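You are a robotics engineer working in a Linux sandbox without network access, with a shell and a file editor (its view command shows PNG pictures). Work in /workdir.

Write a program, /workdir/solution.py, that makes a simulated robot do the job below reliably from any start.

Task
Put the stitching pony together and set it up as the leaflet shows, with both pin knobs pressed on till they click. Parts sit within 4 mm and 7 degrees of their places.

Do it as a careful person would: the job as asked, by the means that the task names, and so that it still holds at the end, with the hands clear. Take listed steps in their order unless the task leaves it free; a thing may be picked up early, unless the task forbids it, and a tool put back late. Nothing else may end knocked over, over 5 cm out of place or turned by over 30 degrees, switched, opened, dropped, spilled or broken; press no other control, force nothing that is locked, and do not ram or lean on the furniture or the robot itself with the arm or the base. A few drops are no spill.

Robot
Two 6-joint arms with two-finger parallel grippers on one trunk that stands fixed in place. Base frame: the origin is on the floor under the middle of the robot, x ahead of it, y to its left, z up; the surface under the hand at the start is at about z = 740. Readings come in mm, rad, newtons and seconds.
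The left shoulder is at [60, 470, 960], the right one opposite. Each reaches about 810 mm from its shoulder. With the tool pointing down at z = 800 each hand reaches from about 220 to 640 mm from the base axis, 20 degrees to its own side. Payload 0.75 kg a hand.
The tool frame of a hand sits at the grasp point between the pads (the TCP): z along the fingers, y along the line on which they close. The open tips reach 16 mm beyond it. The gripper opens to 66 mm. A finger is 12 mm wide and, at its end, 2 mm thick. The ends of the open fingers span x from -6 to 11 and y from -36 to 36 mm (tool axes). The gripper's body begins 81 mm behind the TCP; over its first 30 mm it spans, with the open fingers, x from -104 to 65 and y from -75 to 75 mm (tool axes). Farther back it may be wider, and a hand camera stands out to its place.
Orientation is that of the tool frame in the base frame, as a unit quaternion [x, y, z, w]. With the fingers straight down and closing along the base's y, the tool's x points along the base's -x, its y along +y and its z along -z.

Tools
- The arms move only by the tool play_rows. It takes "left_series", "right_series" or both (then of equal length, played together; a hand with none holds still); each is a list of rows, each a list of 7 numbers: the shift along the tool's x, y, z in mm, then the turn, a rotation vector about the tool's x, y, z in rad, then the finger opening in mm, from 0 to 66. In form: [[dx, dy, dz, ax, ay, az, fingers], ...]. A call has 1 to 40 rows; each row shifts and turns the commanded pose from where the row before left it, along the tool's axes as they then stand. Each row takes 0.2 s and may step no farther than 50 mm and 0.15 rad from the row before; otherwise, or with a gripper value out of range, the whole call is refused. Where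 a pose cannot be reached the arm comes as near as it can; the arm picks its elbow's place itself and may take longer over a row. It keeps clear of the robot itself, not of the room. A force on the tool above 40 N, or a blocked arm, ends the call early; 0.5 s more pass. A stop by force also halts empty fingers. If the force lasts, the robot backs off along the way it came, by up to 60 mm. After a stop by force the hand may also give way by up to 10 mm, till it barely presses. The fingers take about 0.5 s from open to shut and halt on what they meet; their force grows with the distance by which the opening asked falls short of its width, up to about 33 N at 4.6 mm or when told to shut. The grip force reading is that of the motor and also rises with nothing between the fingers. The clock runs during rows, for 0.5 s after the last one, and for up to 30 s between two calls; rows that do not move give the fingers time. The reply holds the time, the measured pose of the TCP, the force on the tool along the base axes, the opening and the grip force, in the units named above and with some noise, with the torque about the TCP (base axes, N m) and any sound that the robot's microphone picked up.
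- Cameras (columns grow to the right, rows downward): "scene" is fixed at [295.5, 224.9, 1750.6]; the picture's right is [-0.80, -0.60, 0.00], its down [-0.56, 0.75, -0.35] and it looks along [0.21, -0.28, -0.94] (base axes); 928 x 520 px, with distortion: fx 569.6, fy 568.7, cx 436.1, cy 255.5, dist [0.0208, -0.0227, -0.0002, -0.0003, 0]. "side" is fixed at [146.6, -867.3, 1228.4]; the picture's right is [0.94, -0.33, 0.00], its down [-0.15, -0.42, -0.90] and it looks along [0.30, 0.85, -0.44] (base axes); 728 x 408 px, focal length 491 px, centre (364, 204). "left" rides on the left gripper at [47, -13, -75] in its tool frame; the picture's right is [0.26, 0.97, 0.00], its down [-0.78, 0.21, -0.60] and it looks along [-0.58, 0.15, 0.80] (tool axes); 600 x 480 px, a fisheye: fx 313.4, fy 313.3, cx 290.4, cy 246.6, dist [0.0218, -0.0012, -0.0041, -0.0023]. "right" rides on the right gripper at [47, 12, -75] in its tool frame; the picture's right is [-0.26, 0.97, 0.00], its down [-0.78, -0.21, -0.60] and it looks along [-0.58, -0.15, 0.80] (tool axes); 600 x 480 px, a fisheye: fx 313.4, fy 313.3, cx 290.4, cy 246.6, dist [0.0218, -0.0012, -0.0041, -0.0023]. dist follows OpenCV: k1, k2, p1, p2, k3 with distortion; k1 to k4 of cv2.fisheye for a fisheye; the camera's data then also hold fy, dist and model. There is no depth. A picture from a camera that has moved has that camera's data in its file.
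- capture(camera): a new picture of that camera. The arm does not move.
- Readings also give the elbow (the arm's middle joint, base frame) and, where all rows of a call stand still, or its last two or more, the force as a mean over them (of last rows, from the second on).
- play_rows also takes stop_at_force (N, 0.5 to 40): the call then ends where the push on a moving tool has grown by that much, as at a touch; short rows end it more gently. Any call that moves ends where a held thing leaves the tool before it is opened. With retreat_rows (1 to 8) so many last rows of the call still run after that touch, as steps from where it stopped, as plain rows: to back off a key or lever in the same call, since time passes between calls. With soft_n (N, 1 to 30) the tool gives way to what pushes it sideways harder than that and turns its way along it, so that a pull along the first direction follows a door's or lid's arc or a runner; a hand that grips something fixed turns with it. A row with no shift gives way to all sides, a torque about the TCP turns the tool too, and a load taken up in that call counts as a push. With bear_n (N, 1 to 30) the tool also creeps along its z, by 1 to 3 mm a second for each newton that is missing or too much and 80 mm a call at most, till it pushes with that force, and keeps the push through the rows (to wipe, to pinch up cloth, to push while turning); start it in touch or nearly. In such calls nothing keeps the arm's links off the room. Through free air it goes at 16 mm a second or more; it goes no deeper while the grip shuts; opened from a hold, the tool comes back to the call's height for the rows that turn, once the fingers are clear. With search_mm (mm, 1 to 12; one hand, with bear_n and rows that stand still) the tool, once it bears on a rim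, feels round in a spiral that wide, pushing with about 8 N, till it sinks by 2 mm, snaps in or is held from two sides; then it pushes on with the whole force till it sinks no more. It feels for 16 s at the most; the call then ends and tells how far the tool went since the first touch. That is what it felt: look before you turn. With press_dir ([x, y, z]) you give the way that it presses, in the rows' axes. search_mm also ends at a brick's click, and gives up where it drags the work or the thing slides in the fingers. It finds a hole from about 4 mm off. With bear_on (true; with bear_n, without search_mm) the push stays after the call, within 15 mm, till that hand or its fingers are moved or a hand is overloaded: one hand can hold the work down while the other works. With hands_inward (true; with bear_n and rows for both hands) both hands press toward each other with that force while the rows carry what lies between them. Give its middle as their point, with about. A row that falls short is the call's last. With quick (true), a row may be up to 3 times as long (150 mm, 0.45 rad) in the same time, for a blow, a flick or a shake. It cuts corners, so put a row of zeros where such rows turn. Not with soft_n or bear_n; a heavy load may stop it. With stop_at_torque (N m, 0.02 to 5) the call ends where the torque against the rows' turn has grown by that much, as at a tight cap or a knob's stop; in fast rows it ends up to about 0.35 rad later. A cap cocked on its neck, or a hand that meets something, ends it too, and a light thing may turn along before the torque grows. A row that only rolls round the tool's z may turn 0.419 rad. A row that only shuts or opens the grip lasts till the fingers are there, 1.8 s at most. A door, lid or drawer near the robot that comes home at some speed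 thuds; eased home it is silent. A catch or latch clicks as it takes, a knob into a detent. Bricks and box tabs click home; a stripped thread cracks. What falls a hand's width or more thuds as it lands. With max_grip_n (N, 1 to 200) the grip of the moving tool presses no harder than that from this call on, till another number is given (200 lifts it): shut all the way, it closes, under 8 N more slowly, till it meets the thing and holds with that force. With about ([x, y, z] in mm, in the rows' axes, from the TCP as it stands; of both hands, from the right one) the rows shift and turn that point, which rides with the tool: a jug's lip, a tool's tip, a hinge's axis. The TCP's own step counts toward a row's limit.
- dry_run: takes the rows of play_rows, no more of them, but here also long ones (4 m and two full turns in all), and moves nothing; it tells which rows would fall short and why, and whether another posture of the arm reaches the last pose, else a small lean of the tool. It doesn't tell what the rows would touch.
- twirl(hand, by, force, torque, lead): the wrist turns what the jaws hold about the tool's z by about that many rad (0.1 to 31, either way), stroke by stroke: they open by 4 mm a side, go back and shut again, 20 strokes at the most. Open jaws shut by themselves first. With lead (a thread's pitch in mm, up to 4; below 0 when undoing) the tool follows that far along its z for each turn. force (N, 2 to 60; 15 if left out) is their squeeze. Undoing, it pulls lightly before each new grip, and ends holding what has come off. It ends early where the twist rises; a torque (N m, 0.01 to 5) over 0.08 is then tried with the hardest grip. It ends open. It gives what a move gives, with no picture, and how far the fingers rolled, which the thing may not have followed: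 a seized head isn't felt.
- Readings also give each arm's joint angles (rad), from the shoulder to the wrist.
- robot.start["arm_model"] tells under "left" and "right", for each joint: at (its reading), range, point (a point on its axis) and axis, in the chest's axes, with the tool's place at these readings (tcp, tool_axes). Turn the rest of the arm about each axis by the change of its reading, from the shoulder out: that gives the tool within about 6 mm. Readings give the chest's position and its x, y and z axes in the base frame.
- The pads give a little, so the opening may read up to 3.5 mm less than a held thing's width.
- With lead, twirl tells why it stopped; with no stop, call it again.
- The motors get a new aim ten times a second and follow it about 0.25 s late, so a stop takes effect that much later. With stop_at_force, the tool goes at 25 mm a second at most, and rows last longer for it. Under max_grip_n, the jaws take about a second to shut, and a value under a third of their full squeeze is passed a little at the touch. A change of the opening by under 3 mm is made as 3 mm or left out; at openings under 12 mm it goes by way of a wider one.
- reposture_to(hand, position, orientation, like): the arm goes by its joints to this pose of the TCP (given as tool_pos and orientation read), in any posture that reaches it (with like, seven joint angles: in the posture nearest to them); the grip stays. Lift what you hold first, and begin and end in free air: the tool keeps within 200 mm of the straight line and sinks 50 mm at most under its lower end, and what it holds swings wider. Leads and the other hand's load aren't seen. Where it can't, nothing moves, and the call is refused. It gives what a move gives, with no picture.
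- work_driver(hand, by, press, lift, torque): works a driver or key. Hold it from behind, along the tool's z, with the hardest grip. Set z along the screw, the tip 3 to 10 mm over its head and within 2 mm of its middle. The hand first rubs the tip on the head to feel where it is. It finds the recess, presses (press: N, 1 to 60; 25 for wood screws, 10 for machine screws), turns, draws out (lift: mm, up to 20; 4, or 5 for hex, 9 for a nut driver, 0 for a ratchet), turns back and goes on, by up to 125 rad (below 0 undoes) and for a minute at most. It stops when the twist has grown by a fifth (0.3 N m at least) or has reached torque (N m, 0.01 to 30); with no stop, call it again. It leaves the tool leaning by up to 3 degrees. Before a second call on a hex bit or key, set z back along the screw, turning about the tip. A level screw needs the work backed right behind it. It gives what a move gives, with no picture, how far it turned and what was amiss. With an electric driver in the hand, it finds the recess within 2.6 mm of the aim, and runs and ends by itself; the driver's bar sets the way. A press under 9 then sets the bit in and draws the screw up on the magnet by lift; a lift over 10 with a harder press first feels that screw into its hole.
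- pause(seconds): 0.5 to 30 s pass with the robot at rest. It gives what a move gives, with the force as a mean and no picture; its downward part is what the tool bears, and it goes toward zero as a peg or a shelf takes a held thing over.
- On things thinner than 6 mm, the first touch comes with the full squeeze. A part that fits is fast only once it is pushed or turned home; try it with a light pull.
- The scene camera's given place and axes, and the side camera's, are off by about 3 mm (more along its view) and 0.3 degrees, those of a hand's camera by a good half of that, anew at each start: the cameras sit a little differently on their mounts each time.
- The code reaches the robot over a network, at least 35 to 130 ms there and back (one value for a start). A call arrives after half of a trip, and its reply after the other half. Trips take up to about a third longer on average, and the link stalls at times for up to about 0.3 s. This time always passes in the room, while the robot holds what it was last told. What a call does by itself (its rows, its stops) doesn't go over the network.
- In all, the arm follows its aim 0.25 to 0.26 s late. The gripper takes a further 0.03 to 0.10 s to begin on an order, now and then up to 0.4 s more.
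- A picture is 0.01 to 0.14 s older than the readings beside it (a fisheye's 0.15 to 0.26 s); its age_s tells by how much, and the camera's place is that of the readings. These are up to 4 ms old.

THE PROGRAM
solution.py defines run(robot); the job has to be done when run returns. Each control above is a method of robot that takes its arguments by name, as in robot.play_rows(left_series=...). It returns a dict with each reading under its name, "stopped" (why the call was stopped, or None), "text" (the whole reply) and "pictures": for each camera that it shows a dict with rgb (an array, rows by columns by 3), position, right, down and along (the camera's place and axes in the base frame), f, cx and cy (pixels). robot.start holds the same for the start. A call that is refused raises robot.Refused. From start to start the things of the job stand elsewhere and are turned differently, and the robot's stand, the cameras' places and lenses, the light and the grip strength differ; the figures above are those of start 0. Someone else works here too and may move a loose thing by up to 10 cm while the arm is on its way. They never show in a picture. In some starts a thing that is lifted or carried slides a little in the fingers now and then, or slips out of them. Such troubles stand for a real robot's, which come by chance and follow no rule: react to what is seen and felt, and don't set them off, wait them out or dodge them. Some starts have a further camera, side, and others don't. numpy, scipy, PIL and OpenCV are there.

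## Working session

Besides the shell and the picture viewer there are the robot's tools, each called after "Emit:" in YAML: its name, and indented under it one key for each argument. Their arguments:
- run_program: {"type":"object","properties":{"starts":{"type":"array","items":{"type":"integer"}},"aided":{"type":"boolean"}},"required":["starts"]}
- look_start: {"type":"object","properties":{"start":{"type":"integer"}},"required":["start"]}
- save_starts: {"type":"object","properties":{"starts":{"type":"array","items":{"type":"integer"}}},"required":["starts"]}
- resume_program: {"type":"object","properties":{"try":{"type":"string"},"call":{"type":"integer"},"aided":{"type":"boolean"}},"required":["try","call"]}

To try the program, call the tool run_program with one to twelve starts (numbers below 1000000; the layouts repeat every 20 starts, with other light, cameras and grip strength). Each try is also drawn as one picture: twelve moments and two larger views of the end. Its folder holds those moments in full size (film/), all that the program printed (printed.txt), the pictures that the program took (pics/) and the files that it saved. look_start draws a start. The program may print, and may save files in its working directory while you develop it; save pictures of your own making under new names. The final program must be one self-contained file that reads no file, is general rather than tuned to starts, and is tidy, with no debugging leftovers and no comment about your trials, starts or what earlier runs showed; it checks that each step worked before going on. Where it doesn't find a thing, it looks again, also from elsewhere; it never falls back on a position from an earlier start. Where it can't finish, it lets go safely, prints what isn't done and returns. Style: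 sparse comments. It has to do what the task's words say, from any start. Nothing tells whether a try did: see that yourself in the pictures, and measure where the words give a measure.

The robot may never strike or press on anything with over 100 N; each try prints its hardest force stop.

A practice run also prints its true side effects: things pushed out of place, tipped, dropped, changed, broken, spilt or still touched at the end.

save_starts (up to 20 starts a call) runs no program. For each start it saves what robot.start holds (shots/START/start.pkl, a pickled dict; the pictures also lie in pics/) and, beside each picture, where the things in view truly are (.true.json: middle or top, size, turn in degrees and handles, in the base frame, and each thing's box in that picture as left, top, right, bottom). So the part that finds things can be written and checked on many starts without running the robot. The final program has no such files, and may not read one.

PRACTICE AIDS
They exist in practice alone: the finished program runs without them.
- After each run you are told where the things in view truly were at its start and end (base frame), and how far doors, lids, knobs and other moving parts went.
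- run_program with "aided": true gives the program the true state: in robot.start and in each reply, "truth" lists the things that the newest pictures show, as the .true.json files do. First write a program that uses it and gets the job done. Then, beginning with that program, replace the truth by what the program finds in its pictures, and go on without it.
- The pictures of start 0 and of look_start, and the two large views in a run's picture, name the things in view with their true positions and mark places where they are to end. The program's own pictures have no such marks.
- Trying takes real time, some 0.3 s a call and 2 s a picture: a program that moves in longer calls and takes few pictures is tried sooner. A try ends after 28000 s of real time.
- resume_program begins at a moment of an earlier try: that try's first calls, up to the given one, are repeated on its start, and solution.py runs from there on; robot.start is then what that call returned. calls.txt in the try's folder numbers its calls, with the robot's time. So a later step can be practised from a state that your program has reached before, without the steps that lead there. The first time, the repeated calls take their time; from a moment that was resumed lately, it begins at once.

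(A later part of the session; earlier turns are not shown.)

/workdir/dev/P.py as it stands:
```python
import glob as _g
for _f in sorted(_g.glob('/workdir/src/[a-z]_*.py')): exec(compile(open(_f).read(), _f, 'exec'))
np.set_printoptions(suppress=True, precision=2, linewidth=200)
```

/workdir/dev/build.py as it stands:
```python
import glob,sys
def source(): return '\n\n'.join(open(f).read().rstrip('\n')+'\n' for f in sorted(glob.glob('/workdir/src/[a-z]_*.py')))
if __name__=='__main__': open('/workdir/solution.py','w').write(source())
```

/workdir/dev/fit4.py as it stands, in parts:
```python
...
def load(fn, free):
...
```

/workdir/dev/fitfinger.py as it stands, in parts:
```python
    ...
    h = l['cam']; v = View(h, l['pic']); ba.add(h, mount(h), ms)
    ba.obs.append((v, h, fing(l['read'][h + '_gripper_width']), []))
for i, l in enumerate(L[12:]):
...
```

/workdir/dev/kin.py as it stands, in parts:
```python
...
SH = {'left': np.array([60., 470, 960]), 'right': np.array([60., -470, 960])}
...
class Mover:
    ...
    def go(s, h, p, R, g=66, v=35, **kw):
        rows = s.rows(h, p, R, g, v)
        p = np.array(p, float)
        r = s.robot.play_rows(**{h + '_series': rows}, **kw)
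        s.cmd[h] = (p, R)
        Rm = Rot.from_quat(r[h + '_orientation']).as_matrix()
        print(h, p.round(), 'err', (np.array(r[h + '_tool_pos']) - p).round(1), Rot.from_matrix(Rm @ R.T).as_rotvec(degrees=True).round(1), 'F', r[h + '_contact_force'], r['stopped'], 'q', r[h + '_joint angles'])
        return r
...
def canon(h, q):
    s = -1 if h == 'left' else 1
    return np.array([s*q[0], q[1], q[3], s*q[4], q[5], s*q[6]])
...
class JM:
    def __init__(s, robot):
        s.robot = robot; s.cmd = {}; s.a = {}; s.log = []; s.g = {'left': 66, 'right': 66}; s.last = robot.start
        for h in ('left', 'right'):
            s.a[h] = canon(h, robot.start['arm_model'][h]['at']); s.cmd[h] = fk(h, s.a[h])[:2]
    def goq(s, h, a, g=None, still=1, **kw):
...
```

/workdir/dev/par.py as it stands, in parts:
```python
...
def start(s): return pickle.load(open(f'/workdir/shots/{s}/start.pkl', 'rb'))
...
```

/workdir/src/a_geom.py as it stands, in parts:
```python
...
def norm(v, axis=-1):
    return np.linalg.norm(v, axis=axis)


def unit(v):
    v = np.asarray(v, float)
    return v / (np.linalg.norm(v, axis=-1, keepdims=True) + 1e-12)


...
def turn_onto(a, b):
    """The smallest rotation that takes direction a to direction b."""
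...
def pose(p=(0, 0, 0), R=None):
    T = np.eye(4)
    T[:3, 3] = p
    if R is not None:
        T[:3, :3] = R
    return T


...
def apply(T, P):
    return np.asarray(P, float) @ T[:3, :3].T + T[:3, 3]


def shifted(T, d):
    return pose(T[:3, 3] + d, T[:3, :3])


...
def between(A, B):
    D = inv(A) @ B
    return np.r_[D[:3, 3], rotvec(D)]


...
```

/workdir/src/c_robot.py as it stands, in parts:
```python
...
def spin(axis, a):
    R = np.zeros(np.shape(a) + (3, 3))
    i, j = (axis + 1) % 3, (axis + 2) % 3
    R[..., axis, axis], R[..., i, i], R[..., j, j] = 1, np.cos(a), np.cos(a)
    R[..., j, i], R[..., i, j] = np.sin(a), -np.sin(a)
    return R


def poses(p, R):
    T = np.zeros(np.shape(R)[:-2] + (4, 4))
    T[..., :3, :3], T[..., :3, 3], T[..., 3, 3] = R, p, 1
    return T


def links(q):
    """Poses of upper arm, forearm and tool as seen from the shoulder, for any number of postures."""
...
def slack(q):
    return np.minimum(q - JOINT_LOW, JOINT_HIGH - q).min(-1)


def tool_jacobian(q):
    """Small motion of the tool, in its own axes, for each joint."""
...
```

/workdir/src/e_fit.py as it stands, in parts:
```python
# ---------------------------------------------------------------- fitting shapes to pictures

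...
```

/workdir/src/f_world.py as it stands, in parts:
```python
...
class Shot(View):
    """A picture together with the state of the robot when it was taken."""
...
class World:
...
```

```bash
cd /workdir/dev; cat > fric.py <<'E'
from P import *
import kin,pickle
from scipy.optimize import least_squares
def est(h,r):
    q=kin.canon(h,r[h+'_joint angles']); p=np.array(r[h+'_tool_pos'])-kin.SH[h]; R=Rotation.from_quat(r[h+'_orientation']).as_matrix()
    e=between(links(q)[2],pose(p,R)); J=tool_jacobian(q); W=np.r_[[1/.05]*3,[1/.0008]*3]
    d=np.linalg.solve((J*W[:,None]).T@(J*W[:,None])+np.eye(6)/.0006**2,(J*W[:,None]).T@(W*e)); return q+d,e
rows=[]
for st in (0,2,12):
    L=pickle.load(open(f'/workdir/runs/008_start{st}/log.pkl','rb')); prev={}
    for l in L:
        for h in HANDS:
            c=l['cmd'][h]
            if h in prev and np.abs(c-prev[h]).max()>.01:
                q,e=est(h,l['read']); u,f,t=links(q); W=apply(t,-EZ*HAND_LENGTH); rad=unit(np.r_[W[:2],0])
                G=apply(t,-EZ*100)
                rows.append(np.r_[st,h=='left',(q-c)*1e3,np.sign(c-prev[h])*(np.abs(c-prev[h])>.05),f[:3,3]@rad,W@rad,G@rad,e[:3]])
            prev[h]=c
R=np.array(rows); print(len(R),R[:,-3:].mean(0),R[:,-3:].std(0))
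for j in range(6):
    for s in (1,-1):
        m=R[:,8+j]==s; print(j,s,m.sum(),R[m,2+j].mean().round(1),R[m,2+j].std().round(1))
for j in (1,2):
  for s in (1,-1):
    m=R[:,8+j]==s; print(j,s); X=R[m][:,[0,1,2+j,14,15,16]]; print(X[np.lexsort((X[:,5],X[:,1],X[:,0]))].round(0).astype(int).T)
E
python3 fric.py
```

```text
141 [-0.08 -0.03  0.02] [0.33 0.31 0.35]
0 1 62 1.2 9.1
0 -1 52 0.1 3.8
1 1 58 -4.9 10.8
1 -1 52 -8.2 7.8
2 1 61 0.8 8.6
2 -1 69 -3.1 23.1
3 1 25 3.3 13.8
3 -1 20 -0.9 11.1
4 1 56 4.7 13.8
4 -1 64 0.8 7.6
5 1 73 2.4 8.7
5 -1 66 0.1 11.0
1 1
[[  0   0   0   0   0   0   0   0   0   0   0   0   0   0   0   0   0   0   0   0   2   2   2   2   2   2   2   2   2   2   2   2   2   2   2   2   2  12  12  12  12  12  12  12  12  12  12  12  12
   12  12  12  12  12  12  12  12  12]
 [  0   0   0   0   0   0   0   0   0   1   1   1   1   1   1   1   1   1   1   1   0   0   0   0   0   0   0   1   1   1   1   1   1   1   1   1   1   0   0   0   0   0   0   0   0   0   0   0   1
    1   1   1   1   1   1   1   1   1]
 [-12  -9  -6  -3  -2  13  -3   7  21  -8 -15 -24 -12  -4  -2 -10   0 -19   4  -8  -6  -3  -2   3   4  -6  -1 -11 -10   6 -12  -9  -4   3  -1  11  16 -15  -3  -4   0  -7 -13   1  -8  -2  11  33 -17
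  -20 -18 -18 -22  -9 -11 -18  -7 -24]
 [ 14  76 183 179 174 287 285 300 296 174 198 187 243 266 270 252 275 288 301 299 190 195 239 256 276 289 295 149 205 239 239 262 265 275 297 293 298 123 153 154 203 231 240 264 250 295 292 300  34
   70 122 157 181 193 245 215 262 282]
 [188 287 419 410 418 586 582 599 595 420 464 462 538 561 566 535 573 588 600 598 460 442 508 545 570 588 595 409 457 512 516 550 549 568 597 593 598 339 363 393 464 497 520 553 522 595 592 599 218
  267 362 400 456 483 525 485 551 580]
 [219 289 426 446 447 588 602 605 610 425 466 469 555 565 574 576 583 606 625 646 464 477 508 560 575 609 618 425 461 513 524 557 573 586 598 601 611 346 405 409 470 516 535 566 572 603 604 614 223
  270 394 455 461 510 526 539 560 597]]
1 -1
[[  0   0   0   0   0   0   0   0   0   0   0   0   0   0   0   0   0   2   2   2   2   2   2   2   2   2   2   2   2   2   2   2   2   2   2  12  12  12  12  12  12  12  12  12  12  12  12  12  12
   12  12  12]
 [  0   0   0   0   0   0   0   0   0   0   1   1   1   1   1   1   1   0   0   0   0   0   0   0   0   0   0   0   1   1   1   1   1   1   1   0   0   0   0   0   0   0   0   1   1   1   1   1   1
    1   1   1]
 [ -6  -7  -6  -1  -4  -7   1  -9  -4   4  -2 -15 -32  -5  -3 -11  -4 -21   0  -9 -14 -15 -17 -12  -2   1   1  -3   6 -11 -18 -17 -25  -4 -12 -10 -10  -3 -12 -12 -13  -1   0   6  -8 -23 -16 -13  -8
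  -12   1  -5]
 [116 139 148 182 161 180 226 242 264 287 -89 146 147 185 236 238 281 105 135 137 149 175 188 219 214 241 262 279 -87  95 125 170 194 256 276  97 126 132 168 188 206 227 279 -87 110 142 121 138 235
  204 237 269]
 [307 345 362 412 373 399 498 522 553 584 210 380 383 436 518 524 574 313 332 379 366 409 430 481 469 520 547 573 212 293 336 406 447 534 569 284 329 337 398 425 470 500 572 213 310 342 340 379 515
  489 504 563]
 [323 364 368 413 422 450 517 529 555 591 209 411 436 466 528 539 633 353 377 392 403 420 442 483 504 540 597 619 211 298 340 443 451 580 611 319 354 373 425 437 489 504 588 212 351 385 392 440 520
  533 550 574]]
2 1
[[  0   0   0   0   0   0   0   0   0   0   0   0   0   0   0   0   0   0   0   2   2   2   2   2   2   2   2   2   2   2   2   2   2   2   2   2   2   2   2   2  12  12  12  12  12  12  12  12  12
   12  12  12  12  12  12  12  12  12  12  12  12]
 [  0   0   0   0   0   0   0   0   0   0   0   0   1   1   1   1   1   1   1   0   0   0   0   0   0   0   0   0   0   0   0   1   1   1   1   1   1   1   1   1   0   0   0   0   0   0   0   0   0
    0   1   1   1   1   1   1   1   1   1   1   1]
 [  4  -2   1  -1  -2  -2   1  -5  -7   1  -8 -13  16   2  17   0   1   5 -10   4  -6   0  -5  -5   2   1  -6  -5 -18 -15  -5   7   7  -4   7  13   2  10  11  29 -10  -3  -7   5   0  -5  -1   7  -9
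    0  19   4  -5  13   2   2  15   3 -12   3   8]
 [ 14 116 139 148 182 161 172 180 226 242 264 287 -89 146 147 185 236 238 281 105 135 137 149 175 188 178 219 214 241 262 279 -87  95  94 125 108 170 194 256 276  97 126 143 132 153 168 188 206 227
  279 -87  34 110 142 121 147 138 235 237 269 267]
 [188 307 345 362 412 373 405 399 498 522 553 584 210 380 383 436 518 524 574 313 332 379 366 409 430 398 481 469 520 547 573 212 293 294 336 325 406 447 534 569 284 329 357 337 363 398 425 470 500
  572 213 218 310 342 340 363 379 515 504 563 556]
 [219 323 364 368 413 422 430 450 517 529 555 591 209 411 436 466 528 539 633 353 377 392 403 420 442 443 483 504 540 597 619 211 298 331 340 371 443 451 580 611 319 354 361 373 405 425 437 489 504
  588 212 223 351 385 392 409 440 520 550 574 608]]
2 -1
[[   0    0    0    0    0    0    0    0    0    0    0    0    0    0    0    0    0    0    0    0    0    0    2    2    2    2    2    2    2    2    2    2    2    2    2    2    2    2    2
     2    2    2    2    2   12   12   12   12   12   12   12   12   12   12   12   12   12   12   12   12   12   12   12   12   12   12   12   12   12]
 [   0    0    0    0    0    0    0    0    0    0    1    1    1    1    1    1    1    1    1    1    1    1    0    0    0    0    0    0    0    0    1    1    1    1    1    1    1    1    1
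     1    1    1    1    1    0    0    0    0    0    0    0    0    0    0    0    0    0    1    1    1    1    1    1    1    1    1    1    1    1]
 [   2    9    3    1    2  -35    1   -8  -43   -1    3   10    9    2    0  -11    4  -13   -9   16  -47   14    7   -2   -5    5  -23   -5  -12  -15   -2   13   10   15    4   -6    9   -3   10
     5   -3   -6  -36  -36    4    6    2    9    6    3  -18    7   -8    1   -2  -23 -154    8    5    9   13    5    5    7   10   21   -3   19   21]
 [  76  119  183  179  174  287  285  300  296  287  174  198  187  243  266  270  252  275  279  288  301  299  111  190  195  239  256  276  289  295  107  103  149  205  202  239  239  245  262
   265  275  297  293  298  123  128  153  154  203  231  240  240  264  250  295  292  300   70  122  157  157  181  193  245  204  215  262  211  282]
 [ 287  317  419  410  418  586  582  599  595  586  420  464  462  538  561  566  535  573  578  588  600  598  326  460  442  508  545  570  588  595  312  340  409  457  460  512  516  527  550
   549  568  597  593  598  339  360  376  393  464  497  518  520  553  522  595  592  599  267  362  377  400  456  483  525  489  485  551  502  580]
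 [ 289  334  426  446  447  588  602  605  610  617  425  466  469  555  565  574  576  583  604  606  625  646  361  464  477  508  560  575  609  618  315  372  425  461  469  513  524  548  557
   573  586  598  601  611  346  377  383  409  470  516  523  535  566  572  603  604  614  270  394  420  455  461  510  526  533  539  560  561  597]]
```

```bash
cd /workdir; cat > src/h_arm.py <<'E'
# ---------------------------------------------------------------- moving the arms

class Trouble(Exception):
    """A step did not go as planned."""


class Arm:
    def __init__(self, rig, hand):
        self.rig, self.hand, self.limb = rig, hand, rig.world.limbs[hand]
        self.sign = np.array([-1, 1, 1, -1, 1, -1]) if hand == 'left' else np.ones(6)
        self.origin = self.limb.shoulder.T[:3, 3].copy()
        self.opening, self.aim, self.held = OPEN, None, None

    @property
    def q(self):
        return self.limb.joints.q

    def read(self, reply):
        """The angle readings are coarse; the tool's position reading sharpens them."""
        q = np.delete(reply[self.hand + '_joint angles'], 2) * self.sign
        T = pose(reply[self.hand + '_tool_pos'] - self.origin,
                 Rotation.from_quat(reply[self.hand + '_orientation']).as_matrix())
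        weight = np.repeat([1 / .05, 1 / .0008], 3)
        A = tool_jacobian(q) * weight[:, None]
        q = q + np.linalg.solve(A.T @ A + np.eye(6) / .0006 ** 2, A.T @ (between(links(q)[2], T) * weight))
        self.limb.read(q, reply[self.hand + '_gripper_width'])
        self.force = np.array(reply[self.hand + '_contact_force'])

    def posture(self, T):
        """The joint readings at which the tool truly stands at T."""
        return posture(inv(self.limb.shoulder.T) @ T) - self.limb.joints.zeros

    def tool_at(self, q):
        return self.limb.shoulder.T @ links(q + self.limb.joints.zeros)[2]

    def synchronise(self):
        """Makes the commanded pose a known one again."""
        self.aim = self.q.copy()
        T = links(self.aim)[2]
        try:
            self.rig.take(self.rig.robot.reposture_to(
                hand=self.hand, position=(T[:3, 3] + self.origin).tolist(),
                orientation=Rotation.from_matrix(T[:3, :3]).as_quat().tolist(),
                like=np.insert(self.aim * self.sign, 2, 0).tolist()))
        except self.rig.robot.Refused:
            pass

    def play(self, aims, still=0, **options):
        """One row for each of the postures; gives the reason if the robot stopped early."""
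        aims = list(aims) + [aims[-1] if len(aims) else self.aim] * still
        for first in range(0, len(aims), 40):
            Ts = links([self.aim] + aims[first:first + 40])[2]
            rows = [[*between(A, B).tolist(), float(self.opening)] for A, B in zip(Ts, Ts[1:])]
            reply = self.rig.take(self.rig.robot.play_rows(**{self.hand + '_series': rows}, **options))
            self.aim = np.array(aims[first:first + 40][-1])
            if reply['stopped']:
                self.aim = self.q.copy()
                return reply['stopped']
        return None

    def travel(self, corners, pace=1., still=1, **options):
        """Along straight lines in joint space, easing in and out."""
        corners = np.array([self.aim] + list(corners))
        fine = np.vstack([np.linspace(a, b, 30, endpoint=False) for a, b in zip(corners, corners[1:])] + [corners[-1]])
        Ts = links(fine)[2]
        turn = np.arccos(np.clip(((Ts[1:, :3, :3] * Ts[:-1, :3, :3]).sum((1, 2)) - 1) / 2, -1, 1))
        effort = np.max([norm(np.diff(Ts[:, :3, 3], axis=0)) / 45, turn / .14, np.abs(np.diff(fine, axis=0)).max(1) / .2], 0)
        way = np.r_[0, np.cumsum(effort + 1e-9)] / pace
        count = int(np.ceil(way[-1] + 1.6))
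        speed = np.minimum(np.minimum(np.arange(1, count + 1), np.arange(count, 0, -1) - .4) / 1.8, 1)
        marks = np.cumsum(speed) / speed.sum() * way[-1]
        return self.play(np.array([np.interp(marks, way, column) for column in fine.T]).T, still, **options)

    def gazes(self, target, eyes, rolls):
        """Tool poses, by eye and roll, that show the target in the clear upper middle of the hand's picture."""
        mount = self.limb.camera.T
        gaze = turn_onto(mount[:3, :3] @ unit([0, -.3, 1]), EZ)
        way = unit(target - np.atleast_2d(eyes))
        facing = spin(2, np.arctan2(way[:, 1], way[:, 0])) @ spin(1, np.arccos(way[:, 2]))
        R = facing[:, None] @ spin(2, rolls) @ gaze
        return poses(np.atleast_2d(eyes)[:, None] - R @ mount[:3, 3], R)


class Rig:
    """The robot, with the estimate of the world that its readings and pictures feed."""

    def __init__(self, robot):
        self.robot, start = robot, robot.start
        chest = np.round(start['chest position'])
        self.world = World({hand: chest + start['arm_model'][hand]['point'][1] for hand in HANDS})
        self.arms = {hand: Arm(self, hand) for hand in HANDS}
        self.fixed_cameras = [name for name in start['pictures'] if name not in HANDS]
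        self.take(start)

    def take(self, reply):
        for arm in self.arms.values():
            arm.read(reply)
        return reply

    def shoot(self, name):
        return Shot(self.world, name, self.robot.capture(camera=name)['pictures'][name])
E
cat > src/z_main.py <<'E'
PARK = np.array([-.35, -.45, 1.55, 0, 1.5, 0])
SURVEY = [((390, 130, 1070), (480, 0), -40), ((320, 120, 1050), (340, 40), 0), ((400, 340, 1060), (430, 300), -90),
          ((520, 230, 1070), (630, 110), 20), ((520, 430, 1040), (500, 170), -120), ((280, 340, 1020), (500, 150), -20)]


def run(robot):
    import pickle
    rig = Rig(robot)
    log = []
    real = robot.capture
    def snap(name):
        pic = robot.capture(camera=name)['pictures'][name]
        log.append((name, pic, {h: (a.q.copy(), a.limb.width) for h, a in rig.arms.items()}))
    for arm in rig.arms.values():
        print(arm.q)
        arm.synchronise()
        print(arm.q - arm.aim)
    for hand in ('right', 'left'):
        arm = rig.arms[hand]
        up = arm.posture(shifted(arm.limb.tool.pose, EZ * max(0, 1010 - arm.limb.tool.pose[2, 3])))
        print(arm.travel([up, PARK], still=2), (arm.q - arm.aim) * 1000, arm.limb.tool.pose[:3, 3])
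    for name in rig.fixed_cameras:
        snap(name)
    for hand, arm in rig.arms.items():
        side = np.array([1, 1 if hand == 'left' else -1, 1])
        for eye, target, heading in SURVEY:
            Ts = arm.gazes(np.r_[target, TABLE] * side, eye * side, np.arange(36) * np.pi / 18)[0]
            q = arm.posture(Ts)
            k = np.argmax(-Ts[:, :3, 0] @ (rz(heading * DEG)[:, 0] * side) - 10 * (slack(q) < 0))
            before = arm.aim.copy()
            print(hand, slack(q[k]).round(2), q[k].round(2), Ts[k, :3, 3].round(), arm.travel([q[k]], still=2), np.sign(q[k] - before), ((arm.q - arm.aim) * 1000).round())
            snap(hand)
        arm.travel([PARK], still=2)
    snap('scene')
    pickle.dump(log, open('log.pkl', 'wb'))
E
python3 dev/build.py; cd dev; python3 - <<'E'
from P import *
import pickle
for s in range(20):
    st=pickle.load(open(f'../shots/{s}/start.pkl','rb')); print(s,st['left_tool_pos'],st['right_tool_pos'],st['left_orientation'],list(st['pictures']))
class R: start=st
rig=Rig(R)
print(rig.arms['left'].tool_at(PARK))
for hand, arm in rig.arms.items():
        side = np.array([1, 1 if hand == 'left' else -1, 1])
        for eye, target, heading in SURVEY:
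            Ts = arm.gazes(np.r_[target, TABLE] * side, eye * side, np.arange(36) * np.pi / 18)[0]
            q = arm.posture(Ts)
            k = np.argmax(-Ts[:, :3, 0] @ (rz(heading * DEG)[:, 0] * side) - 10 * (slack(q) < 0))
            print(hand, slack(q[k]).round(2), q[k].round(2), Ts[k, :3, 3].round())
E
```

```text
0 [349.9, 35.5, 957.3] [346.9, -232.8, 1066.3] [0.003, 1.0, 0.007, -0.004] ['scene', 'right', 'left', 'side']
1 [348.0, 50.1, 957.3] [388.3, -277.4, 1045.5] [0.004, 1.0, 0.006, -0.005] ['scene', 'right', 'left', 'side']
2 [271.3, 100.0, 1064.4] [369.8, -190.8, 981.1] [0.002, 1.0, 0.007, -0.003] ['scene', 'right', 'left', 'side']
3 [287.6, 15.9, 1034.6] [370.7, -355.2, 1087.1] [0.003, 1.0, 0.008, -0.003] ['scene', 'right', 'left', 'side']
4 [322.4, 144.2, 997.9] [389.8, -217.9, 980.2] [0.002, 1.0, 0.006, -0.005] ['scene', 'right', 'left', 'side']
5 [332.8, 117.7, 1036.9] [322.3, -143.7, 1065.2] [0.002, 1.0, 0.005, -0.005] ['scene', 'right', 'left', 'side']
6 [304.3, 180.7, 1080.5] [278.3, -75.1, 1050.1] [0.002, 1.0, 0.006, -0.004] ['scene', 'right', 'left', 'side']
7 [286.8, 28.7, 1045.7] [435.4, -382.4, 1030.1] [0.002, 1.0, 0.006, -0.004] ['scene', 'right', 'left', 'side']
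8 [281.5, 63.8, 1046.1] [429.8, -311.0, 1050.8] [0.002, 1.0, 0.007, -0.005] ['scene', 'right', 'left', 'side']
9 [340.9, 87.5, 1028.2] [343.3, -237.3, 1002.6] [0.002, 1.0, 0.006, -0.006] ['scene', 'right', 'left', 'side']
10 [280.8, 67.5, 1061.1] [370.9, -191.0, 1013.1] [0.001, 1.0, 0.007, -0.003] ['scene', 'right', 'left', 'side']
11 [343.7, 76.4, 1006.7] [348.8, -229.0, 1003.6] [0.002, 1.0, 0.006, -0.005] ['scene', 'right', 'left', 'side']
12 [347.3, 58.7, 982.0] [352.3, -223.4, 1064.3] [0.002, 1.0, 0.007, -0.004] ['scene', 'right', 'left', 'side']
13 [433.8, 338.1, 994.1] [344.5, -74.1, 1032.6] [0.002, 1.0, 0.002, -0.007] ['scene', 'right', 'left', 'side']
14 [327.3, 131.0, 1020.7] [368.1, -196.5, 1008.7] [0.003, 1.0, 0.006, -0.005] ['scene', 'right', 'left', 'side']
15 [346.9, 58.8, 958.3] [366.9, -252.7, 1053.5] [0.003, 1.0, 0.008, -0.004] ['scene', 'right', 'left', 'side']
16 [320.9, 148.3, 1027.2] [263.8, -117.2, 1074.5] [0.002, 1.0, 0.007, -0.005] ['scene', 'right', 'left', 'side']
17 [332.3, 118.7, 1036.0] [368.8, -194.2, 1003.0] [0.002, 1.0, 0.007, -0.005] ['scene', 'right', 'left', 'side']
18 [387.5, 151.1, 958.5] [365.9, -199.0, 995.7] [0.002, 1.0, 0.005, -0.006] ['scene', 'right', 'left', 'side']
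19 [334.4, 112.0, 1010.6] [375.0, -182.5, 1013.9] [0.001, 1.0, 0.006, -0.005] ['scene', 'right', 'left', 'side']
[[  -0.8     0.34    0.48  335.65]
 [   0.29    0.94   -0.18  369.38]
 [  -0.52    0.     -0.86 1220.99]
 [   0.      0.      0.      1.  ]]
left 0.56 [-0.71  0.54  1.01 -0.23  1.49 -0.04] [429.  93. 998.]
left 0.74 [-0.72  0.35  1.48 -0.46  1.31 -0.63] [345. 105. 965.]
left 0.63 [-0.53  0.18  1.64  0.2   1.42  1.05] [412. 310. 976.]
left 0.56 [-0.3   0.62  0.97 -0.52  1.39 -0.56] [562. 214. 992.]
left 0.75 [-0.08  0.3   1.47 -0.39  1.3   2.15] [509. 359. 987.]
left 0.61 [-0.26 -0.27  2.29 -0.64  0.83  0.4 ] [344. 303. 970.]
right 0.56 [0.71 0.54 1.01 0.23 1.49 0.04] [429. -93. 998.]
right 0.74 [0.72 0.35 1.48 0.46 1.31 0.63] [ 345. -105.  965.]
right 0.63 [ 0.53  0.18  1.64 -0.2   1.42 -1.05] [ 412. -310.  976.]
right 0.56 [0.3  0.62 0.97 0.52 1.39 0.56] [ 562. -214.  992.]
right 0.75 [ 0.08  0.3   1.47  0.39  1.3  -2.15] [ 509. -359.  987.]
right 0.61 [ 0.26 -0.27  2.29  0.64  0.83 -0.4 ] [ 344. -303.  970.]
```

```bash
cd /workdir; python3 - <<'E'
s=open('src/z_main.py').read()
s=s.replace("PARK = np.array([-.35, -.45, 1.55, 0, 1.5, 0])","PARK = {'left': np.array([.3, -.6, 1.9, 0, 1.5, 0]), 'right': np.array([-.3, -.6, 1.9, 0, 1.5, 0])}").replace("[up, PARK]","[up, PARK[hand]]").replace("[PARK]","[PARK[hand]]")
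open('src/z_main.py','w').write(s)
E
python3 dev/build.py; cd dev; python3 - <<'E'
from P import *
import pickle
for s in range(20):
    st=pickle.load(open(f'../shots/{s}/start.pkl','rb')); print(s,[(c,st['pictures'][c]['position'].round(),st['pictures'][c]['f'],st['pictures'][c]['rgb'].shape) for c in ('scene','side')])
class R: start=st
rig=Rig(R)
print(rig.arms['left'].tool_at(PARK['left']))
E
```

```text
0 [('scene', array([ 296.,  225., 1751.]), 569.6, (520, 928, 3)), ('side', array([ 147., -867., 1228.]), 490.6, (408, 728, 3))]
1 [('scene', array([ 526.,  116., 1783.]), 628.0, (520, 928, 3)), ('side', array([ 131.,  764., 1188.]), 511.0, (408, 728, 3))]
2 [('scene', array([ 302.,   68., 1835.]), 507.8, (520, 928, 3)), ('side', array([ 200.,  899., 1120.]), 525.5, (408, 728, 3))]
3 [('scene', array([ 155., -250., 1810.]), 549.2, (520, 928, 3)), ('side', array([   63., -1165.,  1380.]), 560.5, (408, 728, 3))]
4 [('scene', array([ 316.,  -32., 1800.]), 576.1, (520, 928, 3)), ('side', array([  150., -1114.,  1159.]), 560.5, (408, 728, 3))]
5 [('scene', array([  -5., -268., 2157.]), 728.0, (520, 928, 3)), ('side', array([  -26., -1172.,  1364.]), 560.5, (408, 728, 3))]
6 [('scene', array([  21.,  372., 2112.]), 728.0, (520, 928, 3)), ('side', array([ 146., 1006., 1069.]), 560.5, (408, 728, 3))]
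7 [('scene', array([ 154., -101., 1807.]), 576.4, (520, 928, 3)), ('side', array([ 104.,  732., 1142.]), 560.5, (408, 728, 3))]
8 [('scene', array([  18.,  -63., 1772.]), 625.7, (520, 928, 3)), ('side', array([ 339., -893., 1084.]), 560.5, (408, 728, 3))]
9 [('scene', array([ 527.,  143., 1873.]), 499.7, (520, 928, 3)), ('side', array([ 112.,  857., 1299.]), 560.5, (408, 728, 3))]
10 [('scene', array([  24.,  110., 2096.]), 728.0, (520, 928, 3)), ('side', array([ 232.,  861., 1280.]), 503.5, (408, 728, 3))]
11 [('scene', array([ 502.,   84., 1889.]), 527.0, (520, 928, 3)), ('side', array([  73.,  933., 1271.]), 560.5, (408, 728, 3))]
12 [('scene', array([ 251.,  127., 1809.]), 488.1, (520, 928, 3)), ('side', array([ 128., 1152., 1246.]), 560.5, (408, 728, 3))]
13 [('scene', array([ 165.,  284., 1792.]), 547.2, (520, 928, 3)), ('side', array([ 126.,  982., 1279.]), 516.9, (408, 728, 3))]
14 [('scene', array([ 267.,  378., 1750.]), 578.2, (520, 928, 3)), ('side', array([   68., -1036.,  1430.]), 560.5, (408, 728, 3))]
15 [('scene', array([ 741.,  -74., 1809.]), 574.4, (520, 928, 3)), ('side', array([   67., -1199.,  1350.]), 560.5, (408, 728, 3))]
16 [('scene', array([ 242.,  346., 1822.]), 701.7, (520, 928, 3)), ('side', array([ 294., 1004., 1178.]), 535.3, (408, 728, 3))]
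17 [('scene', array([ 604.,   41., 1868.]), 623.0, (520, 928, 3)), ('side', array([ 282.,  922., 1232.]), 544.0, (408, 728, 3))]
18 [('scene', array([ 240.,   52., 1832.]), 547.7, (520, 928, 3)), ('side', array([ 337., -872., 1140.]), 560.5, (408, 728, 3))]
19 [('scene', array([ 577.,  148., 1844.]), 568.8, (520, 928, 3)), ('side', array([ 231., -840., 1074.]), 560.5, (408, 728, 3))]
[[  -0.9    -0.3     0.32  285.19]
 [  -0.28    0.96    0.1   539.66]
 [  -0.33    0.     -0.94 1133.31]
 [   0.      0.      0.      1.  ]]
```

Emit:
run_program:
  starts: [0,1,2,3,4,5,6,7,8,9]

```text
start 0: the program ran to its end; ended at 63 s after 33 calls; force stops 0; side effects: none; picture: runs/010_start0/film.png
truly, at the start (base frame, mm): stitching pony base middle [535.0, -45.0, 761.0], turned -90.0 degrees; spacer block middle [531.0, 134.0, 777.0], turned -90.0 degrees; pony jaw middle [659.0, 63.0, 754.0], turned 113.0 degrees; leather jaw cover middle [645.0, -184.0, 751.0], turned -26.0 degrees; pony jaw middle [428.0, 203.0, 768.0], turned 91.0 degrees; leather jaw cover middle [663.0, -300.0, 751.0], turned -126.0 degrees; draw bar middle [362.0, -249.0, 747.0], turned -92.0 degrees; leather washer middle [600.0, -257.0, 757.0], turned -99.0 degrees; wedge middle [435.0, 63.0, 750.0], turned 66.0 degrees; reel pin middle [358.0, 89.0, 785.0], turned -97.0 degrees; thread reel middle [345.0, -428.0, 764.0], turned 180.0 degrees; reel pin middle [353.0, 44.0, 785.0], turned -97.0 degrees; thread reel middle [553.0, -346.0, 764.0], turned 63.0 degrees; needle case middle [411.0, -133.0, 771.0], turned 128.0 degrees; beeswax block middle [437.0, -196.0, 752.0], turned 84.0 degrees; pin knob middle [300.0, -152.0, 749.0], turned -7.0 degrees
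truly, at the end (base frame, mm): stitching pony base middle [535.0, -45.0, 761.0], turned -90.0 degrees; spacer block middle [531.0, 134.0, 777.0], turned -90.0 degrees; pony jaw middle [659.0, 63.0, 754.0], turned 113.0 degrees; leather jaw cover middle [645.0, -184.0, 751.0], turned -26.0 degrees; pony jaw middle [428.0, 203.0, 768.0], turned 91.0 degrees; leather jaw cover middle [663.0, -300.0, 751.0], turned -126.0 degrees; draw bar middle [362.0, -249.0, 747.0], turned -92.0 degrees; leather washer middle [600.0, -257.0, 757.0], turned -99.0 degrees; wedge middle [435.0, 63.0, 750.0], turned 66.0 degrees; reel pin middle [358.0, 89.0, 785.0], turned -97.0 degrees; thread reel middle [345.0, -428.0, 764.0], turned 180.0 degrees; reel pin middle [353.0, 44.0, 785.0], turned -97.0 degrees; thread reel middle [553.0, -346.0, 764.0], turned 63.0 degrees; needle case middle [411.0, -133.0, 771.0], turned 128.0 degrees; beeswax block middle [437.0, -196.0, 752.0], turned 84.0 degrees; pin knob middle [300.0, -152.0, 749.0], turned -7.0 degrees
[-9.82640305e-01  6.34793547e-01  9.66906718e-01  5.38508289e-04
  1.55676282e+00 -9.76876827e-01]
[-7.97111080e-05  5.58348871e-03  5.33940623e-03 -6.17407282e-04
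 -1.73339411e-03 -1.96593255e-05]
[6.90641070e-01 5.16097096e-02 1.48729085e+00 1.83367480e-05
 1.61573736e+00 6.88230657e-01]
[ 1.55659133e-04  2.41844051e-03  2.38819353e-03 -1.24020303e-04
  6.86649190e-04  5.55332743e-05]
None [ 6.20314393  8.89207487  2.62699788 -1.9681536   5.55991995  5.72929325] [ 285.6859343  -538.69159719 1129.92137296]
None [-2.34756438  9.09823496  0.83465724 -1.53767732  7.10319751 -3.16703377] [ 285.57076524  538.87687475 1130.40807856]
left 0.56 [-0.71  0.54  1.01 -0.23  1.49 -0.04] [429.  93. 998.] None [-1.  1. -1. -1. -1. -1.] [ 1.  6. 10.  5.  8. -1.]
left 0.74 [-0.72  0.35  1.48 -0.46  1.31 -0.63] [345. 105. 965.] None [-1. -1.  1. -1. -1. -1.] [ 4. 35. -5.  3.  4.  3.]
left 0.63 [-0.53  0.18  1.64  0.2   1.42  1.05] [412. 310. 976.] None [ 1. -1.  1.  1.  1.  1.] [-1. 29. -3.  1.  1. -2.]
left 0.56 [-0.3   0.62  0.97 -0.52  1.39 -0.56] [562. 214. 992.] None [ 1.  1. -1. -1. -1. -1.] [-2.  4. 18.  6. -2.  2.]
left 0.75 [-0.08  0.3   1.47 -0.39  1.3   2.15] [509. 359. 987.] None [ 1. -1.  1.  1. -1.  1.] [-3. 31. -0.  4.  2. -7.]
left 0.61 [-0.26 -0.27  2.29 -0.64  0.83  0.4 ] [344. 303. 970.] None [-1. -1.  1. -1. -1. -1.] [-0. 19. -3.  8.  3. -2.]
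right 0.56 [0.71 0.54 1.01 0.23 1.49 0.04] [429. -93. 998.] None [ 1.  1. -1.  1. -1.  1.] [ 3.  6. 13. -7.  1.  3.]
right 0.74 [0.72 0.35 1.48 0.46 1.31 0.63] [ 345. -105.  965.] None [ 1. -1.  1.  1. -1.  1.] [-0. 33.  4. -3.  1. -2.]
right 0.63 [ 0.53  0.18  1.64 -0.2   1.42 -1.05] [ 412. -310.  976.] None [-1. -1.  1. -1.  1. -1.] [ 2. 32. -8.  3.  3.  1.]
right 0.56 [0.3  0.62 0.97 0.52 1.39 0.56] [ 562. -214.  992.] None [-1.  1. -1.  1. -1.  1.] [ 1. 11.  9. -6.  6.  0.]
right 0.75 [ 0.08  0.3   1.47  0.39  1.3  -2.15] [ 509. -359.  987.] None [-1. -1.  1. -1. -1. -1.] [ 3. 33. -1. -2.  1.  2.]
right 0.61 [ 0.26 -0.27  2.29  0.64  0.83 -0.4 ] [ 344. -303.  970.] None [ 1. -1.  1.  1. -1.  1.] [-4. 24. -7. -7. 11.  0.]

start 1: the program ran to its end; ended at 64 s after 33 calls; force stops 0; side effects: none; picture: runs/010_start1/film.png
truly, at the start (base frame, mm): stitching pony base middle [485.0, 5.0, 761.0], turned -90.0 degrees; spacer block middle [273.0, 44.0, 781.0], turned -3.0 degrees; pony jaw middle [257.0, 176.0, 754.0], turned 90.0 degrees; leather jaw cover middle [615.0, -276.0, 751.0], turned 101.0 degrees; pony jaw middle [663.0, 229.0, 749.0], turned -118.0 degrees; leather jaw cover middle [586.0, -133.0, 751.0], turned -119.0 degrees; draw bar middle [301.0, -147.0, 747.0], turned -75.0 degrees; leather washer middle [583.0, 32.0, 757.0], turned -40.0 degrees; wedge middle [392.0, 155.0, 768.0], turned 68.0 degrees; reel pin middle [330.0, 162.0, 785.0], turned -90.0 degrees; thread reel middle [576.0, -351.0, 764.0], turned -3.0 degrees; reel pin middle [330.0, 116.0, 785.0], turned -90.0 degrees; thread reel middle [536.0, -242.0, 764.0], turned 95.0 degrees; needle case middle [282.0, 298.0, 771.0], turned -78.0 degrees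; beeswax block middle [392.0, 111.0, 752.0], turned 177.0 degrees; pin knob middle [517.0, -294.0, 749.0], turned 77.0 degrees
truly, at the end (base frame, mm): stitching pony base middle [485.0, 5.0, 761.0], turned -90.0 degrees; spacer block middle [273.0, 44.0, 781.0], turned -3.0 degrees; pony jaw middle [257.0, 176.0, 754.0], turned 90.0 degrees; leather jaw cover middle [615.0, -276.0, 751.0], turned 101.0 degrees; pony jaw middle [663.0, 229.0, 749.0], turned -118.0 degrees; leather jaw cover middle [586.0, -133.0, 751.0], turned -119.0 degrees; draw bar middle [301.0, -147.0, 747.0], turned -75.0 degrees; leather washer middle [583.0, 32.0, 757.0], turned -40.0 degrees; wedge middle [392.0, 155.0, 768.0], turned 68.0 degrees; reel pin middle [330.0, 162.0, 785.0], turned -90.0 degrees; thread reel middle [576.0, -351.0, 764.0], turned -3.0 degrees; reel pin middle [330.0, 116.0, 785.0], turned -90.0 degrees; thread reel middle [536.0, -242.0, 764.0], turned 95.0 degrees; needle case middle [282.0, 298.0, 771.0], turned -78.0 degrees; beeswax block middle [392.0, 111.0, 752.0], turned 177.0 degrees; pin knob middle [517.0, -294.0, 749.0], turned 77.0 degrees
[-0.9688902   0.57599143  1.06880905 -0.00183111  1.51337662 -0.96027805]
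[-0.00052013  0.00552726  0.00197447 -0.00014785 -0.00178115 -0.00218228]
[ 5.31288598e-01  8.07758106e-02  1.52012117e+00 -1.44149636e-03
  1.55478959e+00  5.29114390e-01]
[ 3.77767865e-04  2.49578059e-03  1.23054442e-03 -8.10234345e-05
 -1.13911984e-04  1.39357784e-04]
None [ 6.88709029 11.39929888  1.49573116 -3.24876918  4.28282826  7.15935862] [ 286.42003669 -539.01112353 1129.81096926]
None [-5.73689915 12.21773688 -0.7826343   3.61657035  7.5769125  -3.49325257] [ 286.10096026  539.27564539 1130.21387614]
left 0.56 [-0.71  0.54  1.01 -0.23  1.49 -0.04] [429.  93. 998.] None [-1.  1. -1. -1. -1. -1.] [-2. 11.  7.  5.  6. -3.]
left 0.74 [-0.72  0.35  1.48 -0.46  1.31 -0.63] [345. 105. 965.] None [-1. -1.  1. -1. -1. -1.] [ 1. 30.  1.  7.  0.  0.]
left 0.63 [-0.53  0.18  1.64  0.2   1.42  1.05] [412. 310. 976.] None [ 1. -1.  1.  1.  1.  1.] [-3. 28. -3. -5.  1. -6.]
left 0.56 [-0.3   0.62  0.97 -0.52  1.39 -0.56] [562. 214. 992.] None [ 1.  1. -1. -1. -1. -1.] [-4. 14.  5.  8.  5.  2.]
left 0.75 [-0.08  0.3   1.47 -0.39  1.3   2.15] [509. 359. 987.] None [ 1. -1.  1.  1. -1.  1.] [-4. 33. -5.  4.  6. -5.]
left 0.61 [-0.26 -0.27  2.29 -0.64  0.83  0.4 ] [344. 303. 970.] None [-1. -1.  1. -1. -1. -1.] [ 2. 15. -1. 10.  7. -5.]
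right 0.56 [0.71 0.54 1.01 0.23 1.49 0.04] [429. -93. 998.] None [ 1.  1. -1.  1. -1.  1.] [ 2.  5. 16. -7. -1.  3.]
right 0.74 [0.72 0.35 1.48 0.46 1.31 0.63] [ 345. -105.  965.] None [ 1. -1.  1.  1. -1.  1.] [-1. 32.  1. -7.  1.  0.]
right 0.63 [ 0.53  0.18  1.64 -0.2   1.42 -1.05] [ 412. -310.  976.] None [-1. -1.  1. -1.  1. -1.] [ 3. 28. -1.  1.  2.  6.]
right 0.56 [0.3  0.62 0.97 0.52 1.39 0.56] [ 562. -214.  992.] None [-1.  1. -1.  1. -1.  1.] [ 1.  9. 12. -4.  5. -7.]
right 0.75 [ 0.08  0.3   1.47  0.39  1.3  -2.15] [ 509. -359.  987.] None [-1. -1.  1. -1. -1. -1.] [ 2. 33. -4. -2.  6.  7.]
right 0.61 [ 0.26 -0.27  2.29  0.64  0.83 -0.4 ] [ 344. -303.  970.] None [ 1. -1.  1.  1. -1.  1.] [-5. 19.  1. -3.  3. -2.]

start 2: the program ran to its end; ended at 64 s after 33 calls; force stops 0; side effects: none; picture: runs/010_start2/film.png
truly, at the start (base frame, mm): stitching pony base middle [542.0, 8.0, 761.0], turned -89.0 degrees; spacer block middle [549.0, 401.0, 755.0], turned -166.0 degrees; pony jaw middle [361.0, 327.0, 754.0], turned 113.0 degrees; leather jaw cover middle [582.0, -357.0, 751.0], turned -42.0 degrees; pony jaw middle [690.0, 343.0, 754.0], turned -1.0 degrees; leather jaw cover middle [662.0, -198.0, 751.0], turned 93.0 degrees; draw bar middle [362.0, -133.0, 747.0], turned -94.0 degrees; leather washer middle [312.0, 55.0, 757.0], turned 134.0 degrees; wedge middle [350.0, -10.0, 768.0], turned -4.0 degrees; reel pin middle [380.0, 212.0, 785.0], turned -90.0 degrees; thread reel middle [442.0, -204.0, 764.0], turned 96.0 degrees; reel pin middle [380.0, 166.0, 785.0], turned -90.0 degrees; thread reel middle [568.0, -231.0, 764.0], turned -111.0 degrees; needle case middle [292.0, -132.0, 771.0], turned -150.0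 degrees; beeswax block middle [311.0, -55.0, 752.0], turned -86.0 degrees; pin knob middle [443.0, 53.0, 749.0], turned 149.0 degrees
truly, at the end (base frame, mm): stitching pony base middle [542.0, 8.0, 761.0], turned -89.0 degrees; spacer block middle [549.0, 401.0, 755.0], turned -166.0 degrees; pony jaw middle [361.0, 327.0, 754.0], turned 113.0 degrees; leather jaw cover middle [582.0, -357.0, 751.0], turned -42.0 degrees; pony jaw middle [690.0, 343.0, 754.0], turned -1.0 degrees; leather jaw cover middle [662.0, -198.0, 751.0], turned 93.0 degrees; draw bar middle [362.0, -133.0, 747.0], turned -94.0 degrees; leather washer middle [312.0, 55.0, 757.0], turned 134.0 degrees; wedge middle [350.0, -10.0, 768.0], turned -4.0 degrees; reel pin middle [380.0, 212.0, 785.0], turned -90.0 degrees; thread reel middle [442.0, -204.0, 764.0], turned 96.0 degrees; reel pin middle [380.0, 166.0, 785.0], turned -90.0 degrees; thread reel middle [568.0, -231.0, 764.0], turned -111.0 degrees; needle case middle [292.0, -132.0, 771.0], turned -150.0 degrees; beeswax block middle [311.0, -55.0, 752.0], turned -86.0 degrees; pin knob middle [443.0, 53.0, 749.0], turned 149.0 degrees
[-1.05261839e+00  2.44865744e-01  1.23420570e+00  1.60863253e-03
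  1.67836729e+00 -1.04752581e+00]
[ 0.00055931  0.00475291  0.00199927  0.00067288 -0.00106892  0.0002201 ]
[0.73190231 0.22912055 1.5357227  0.00331929 1.39405424 0.72774343]
[ 7.45773868e-04  5.24616101e-03 -2.94094822e-04 -3.67842754e-04
 -2.56302137e-05  2.90262056e-04]
None [ 9.14481128 11.92401581 -3.59101477 -2.1402274   5.81059737  8.7151412 ] [ 286.99343764 -538.39440688 1131.38832416]
None [0.99046632 5.57637045 4.76788955 2.0157895  7.33337941 1.31977511] [ 284.0951398  539.9846761 1129.8319799]
left 0.56 [-0.71  0.54  1.01 -0.23  1.49 -0.04] [429.  93. 998.] None [-1.  1. -1. -1. -1. -1.] [ 3. -2. 29.  1. -2.  7.]
left 0.74 [-0.72  0.35  1.48 -0.46  1.31 -0.63] [345. 105. 965.] None [-1. -1.  1. -1. -1. -1.] [ 1. 29.  3.  4.  4.  3.]
left 0.63 [-0.53  0.18  1.64  0.2   1.42  1.05] [412. 310. 976.] None [ 1. -1.  1.  1.  1.  1.] [-0. 23.  8. -5. -4. -4.]
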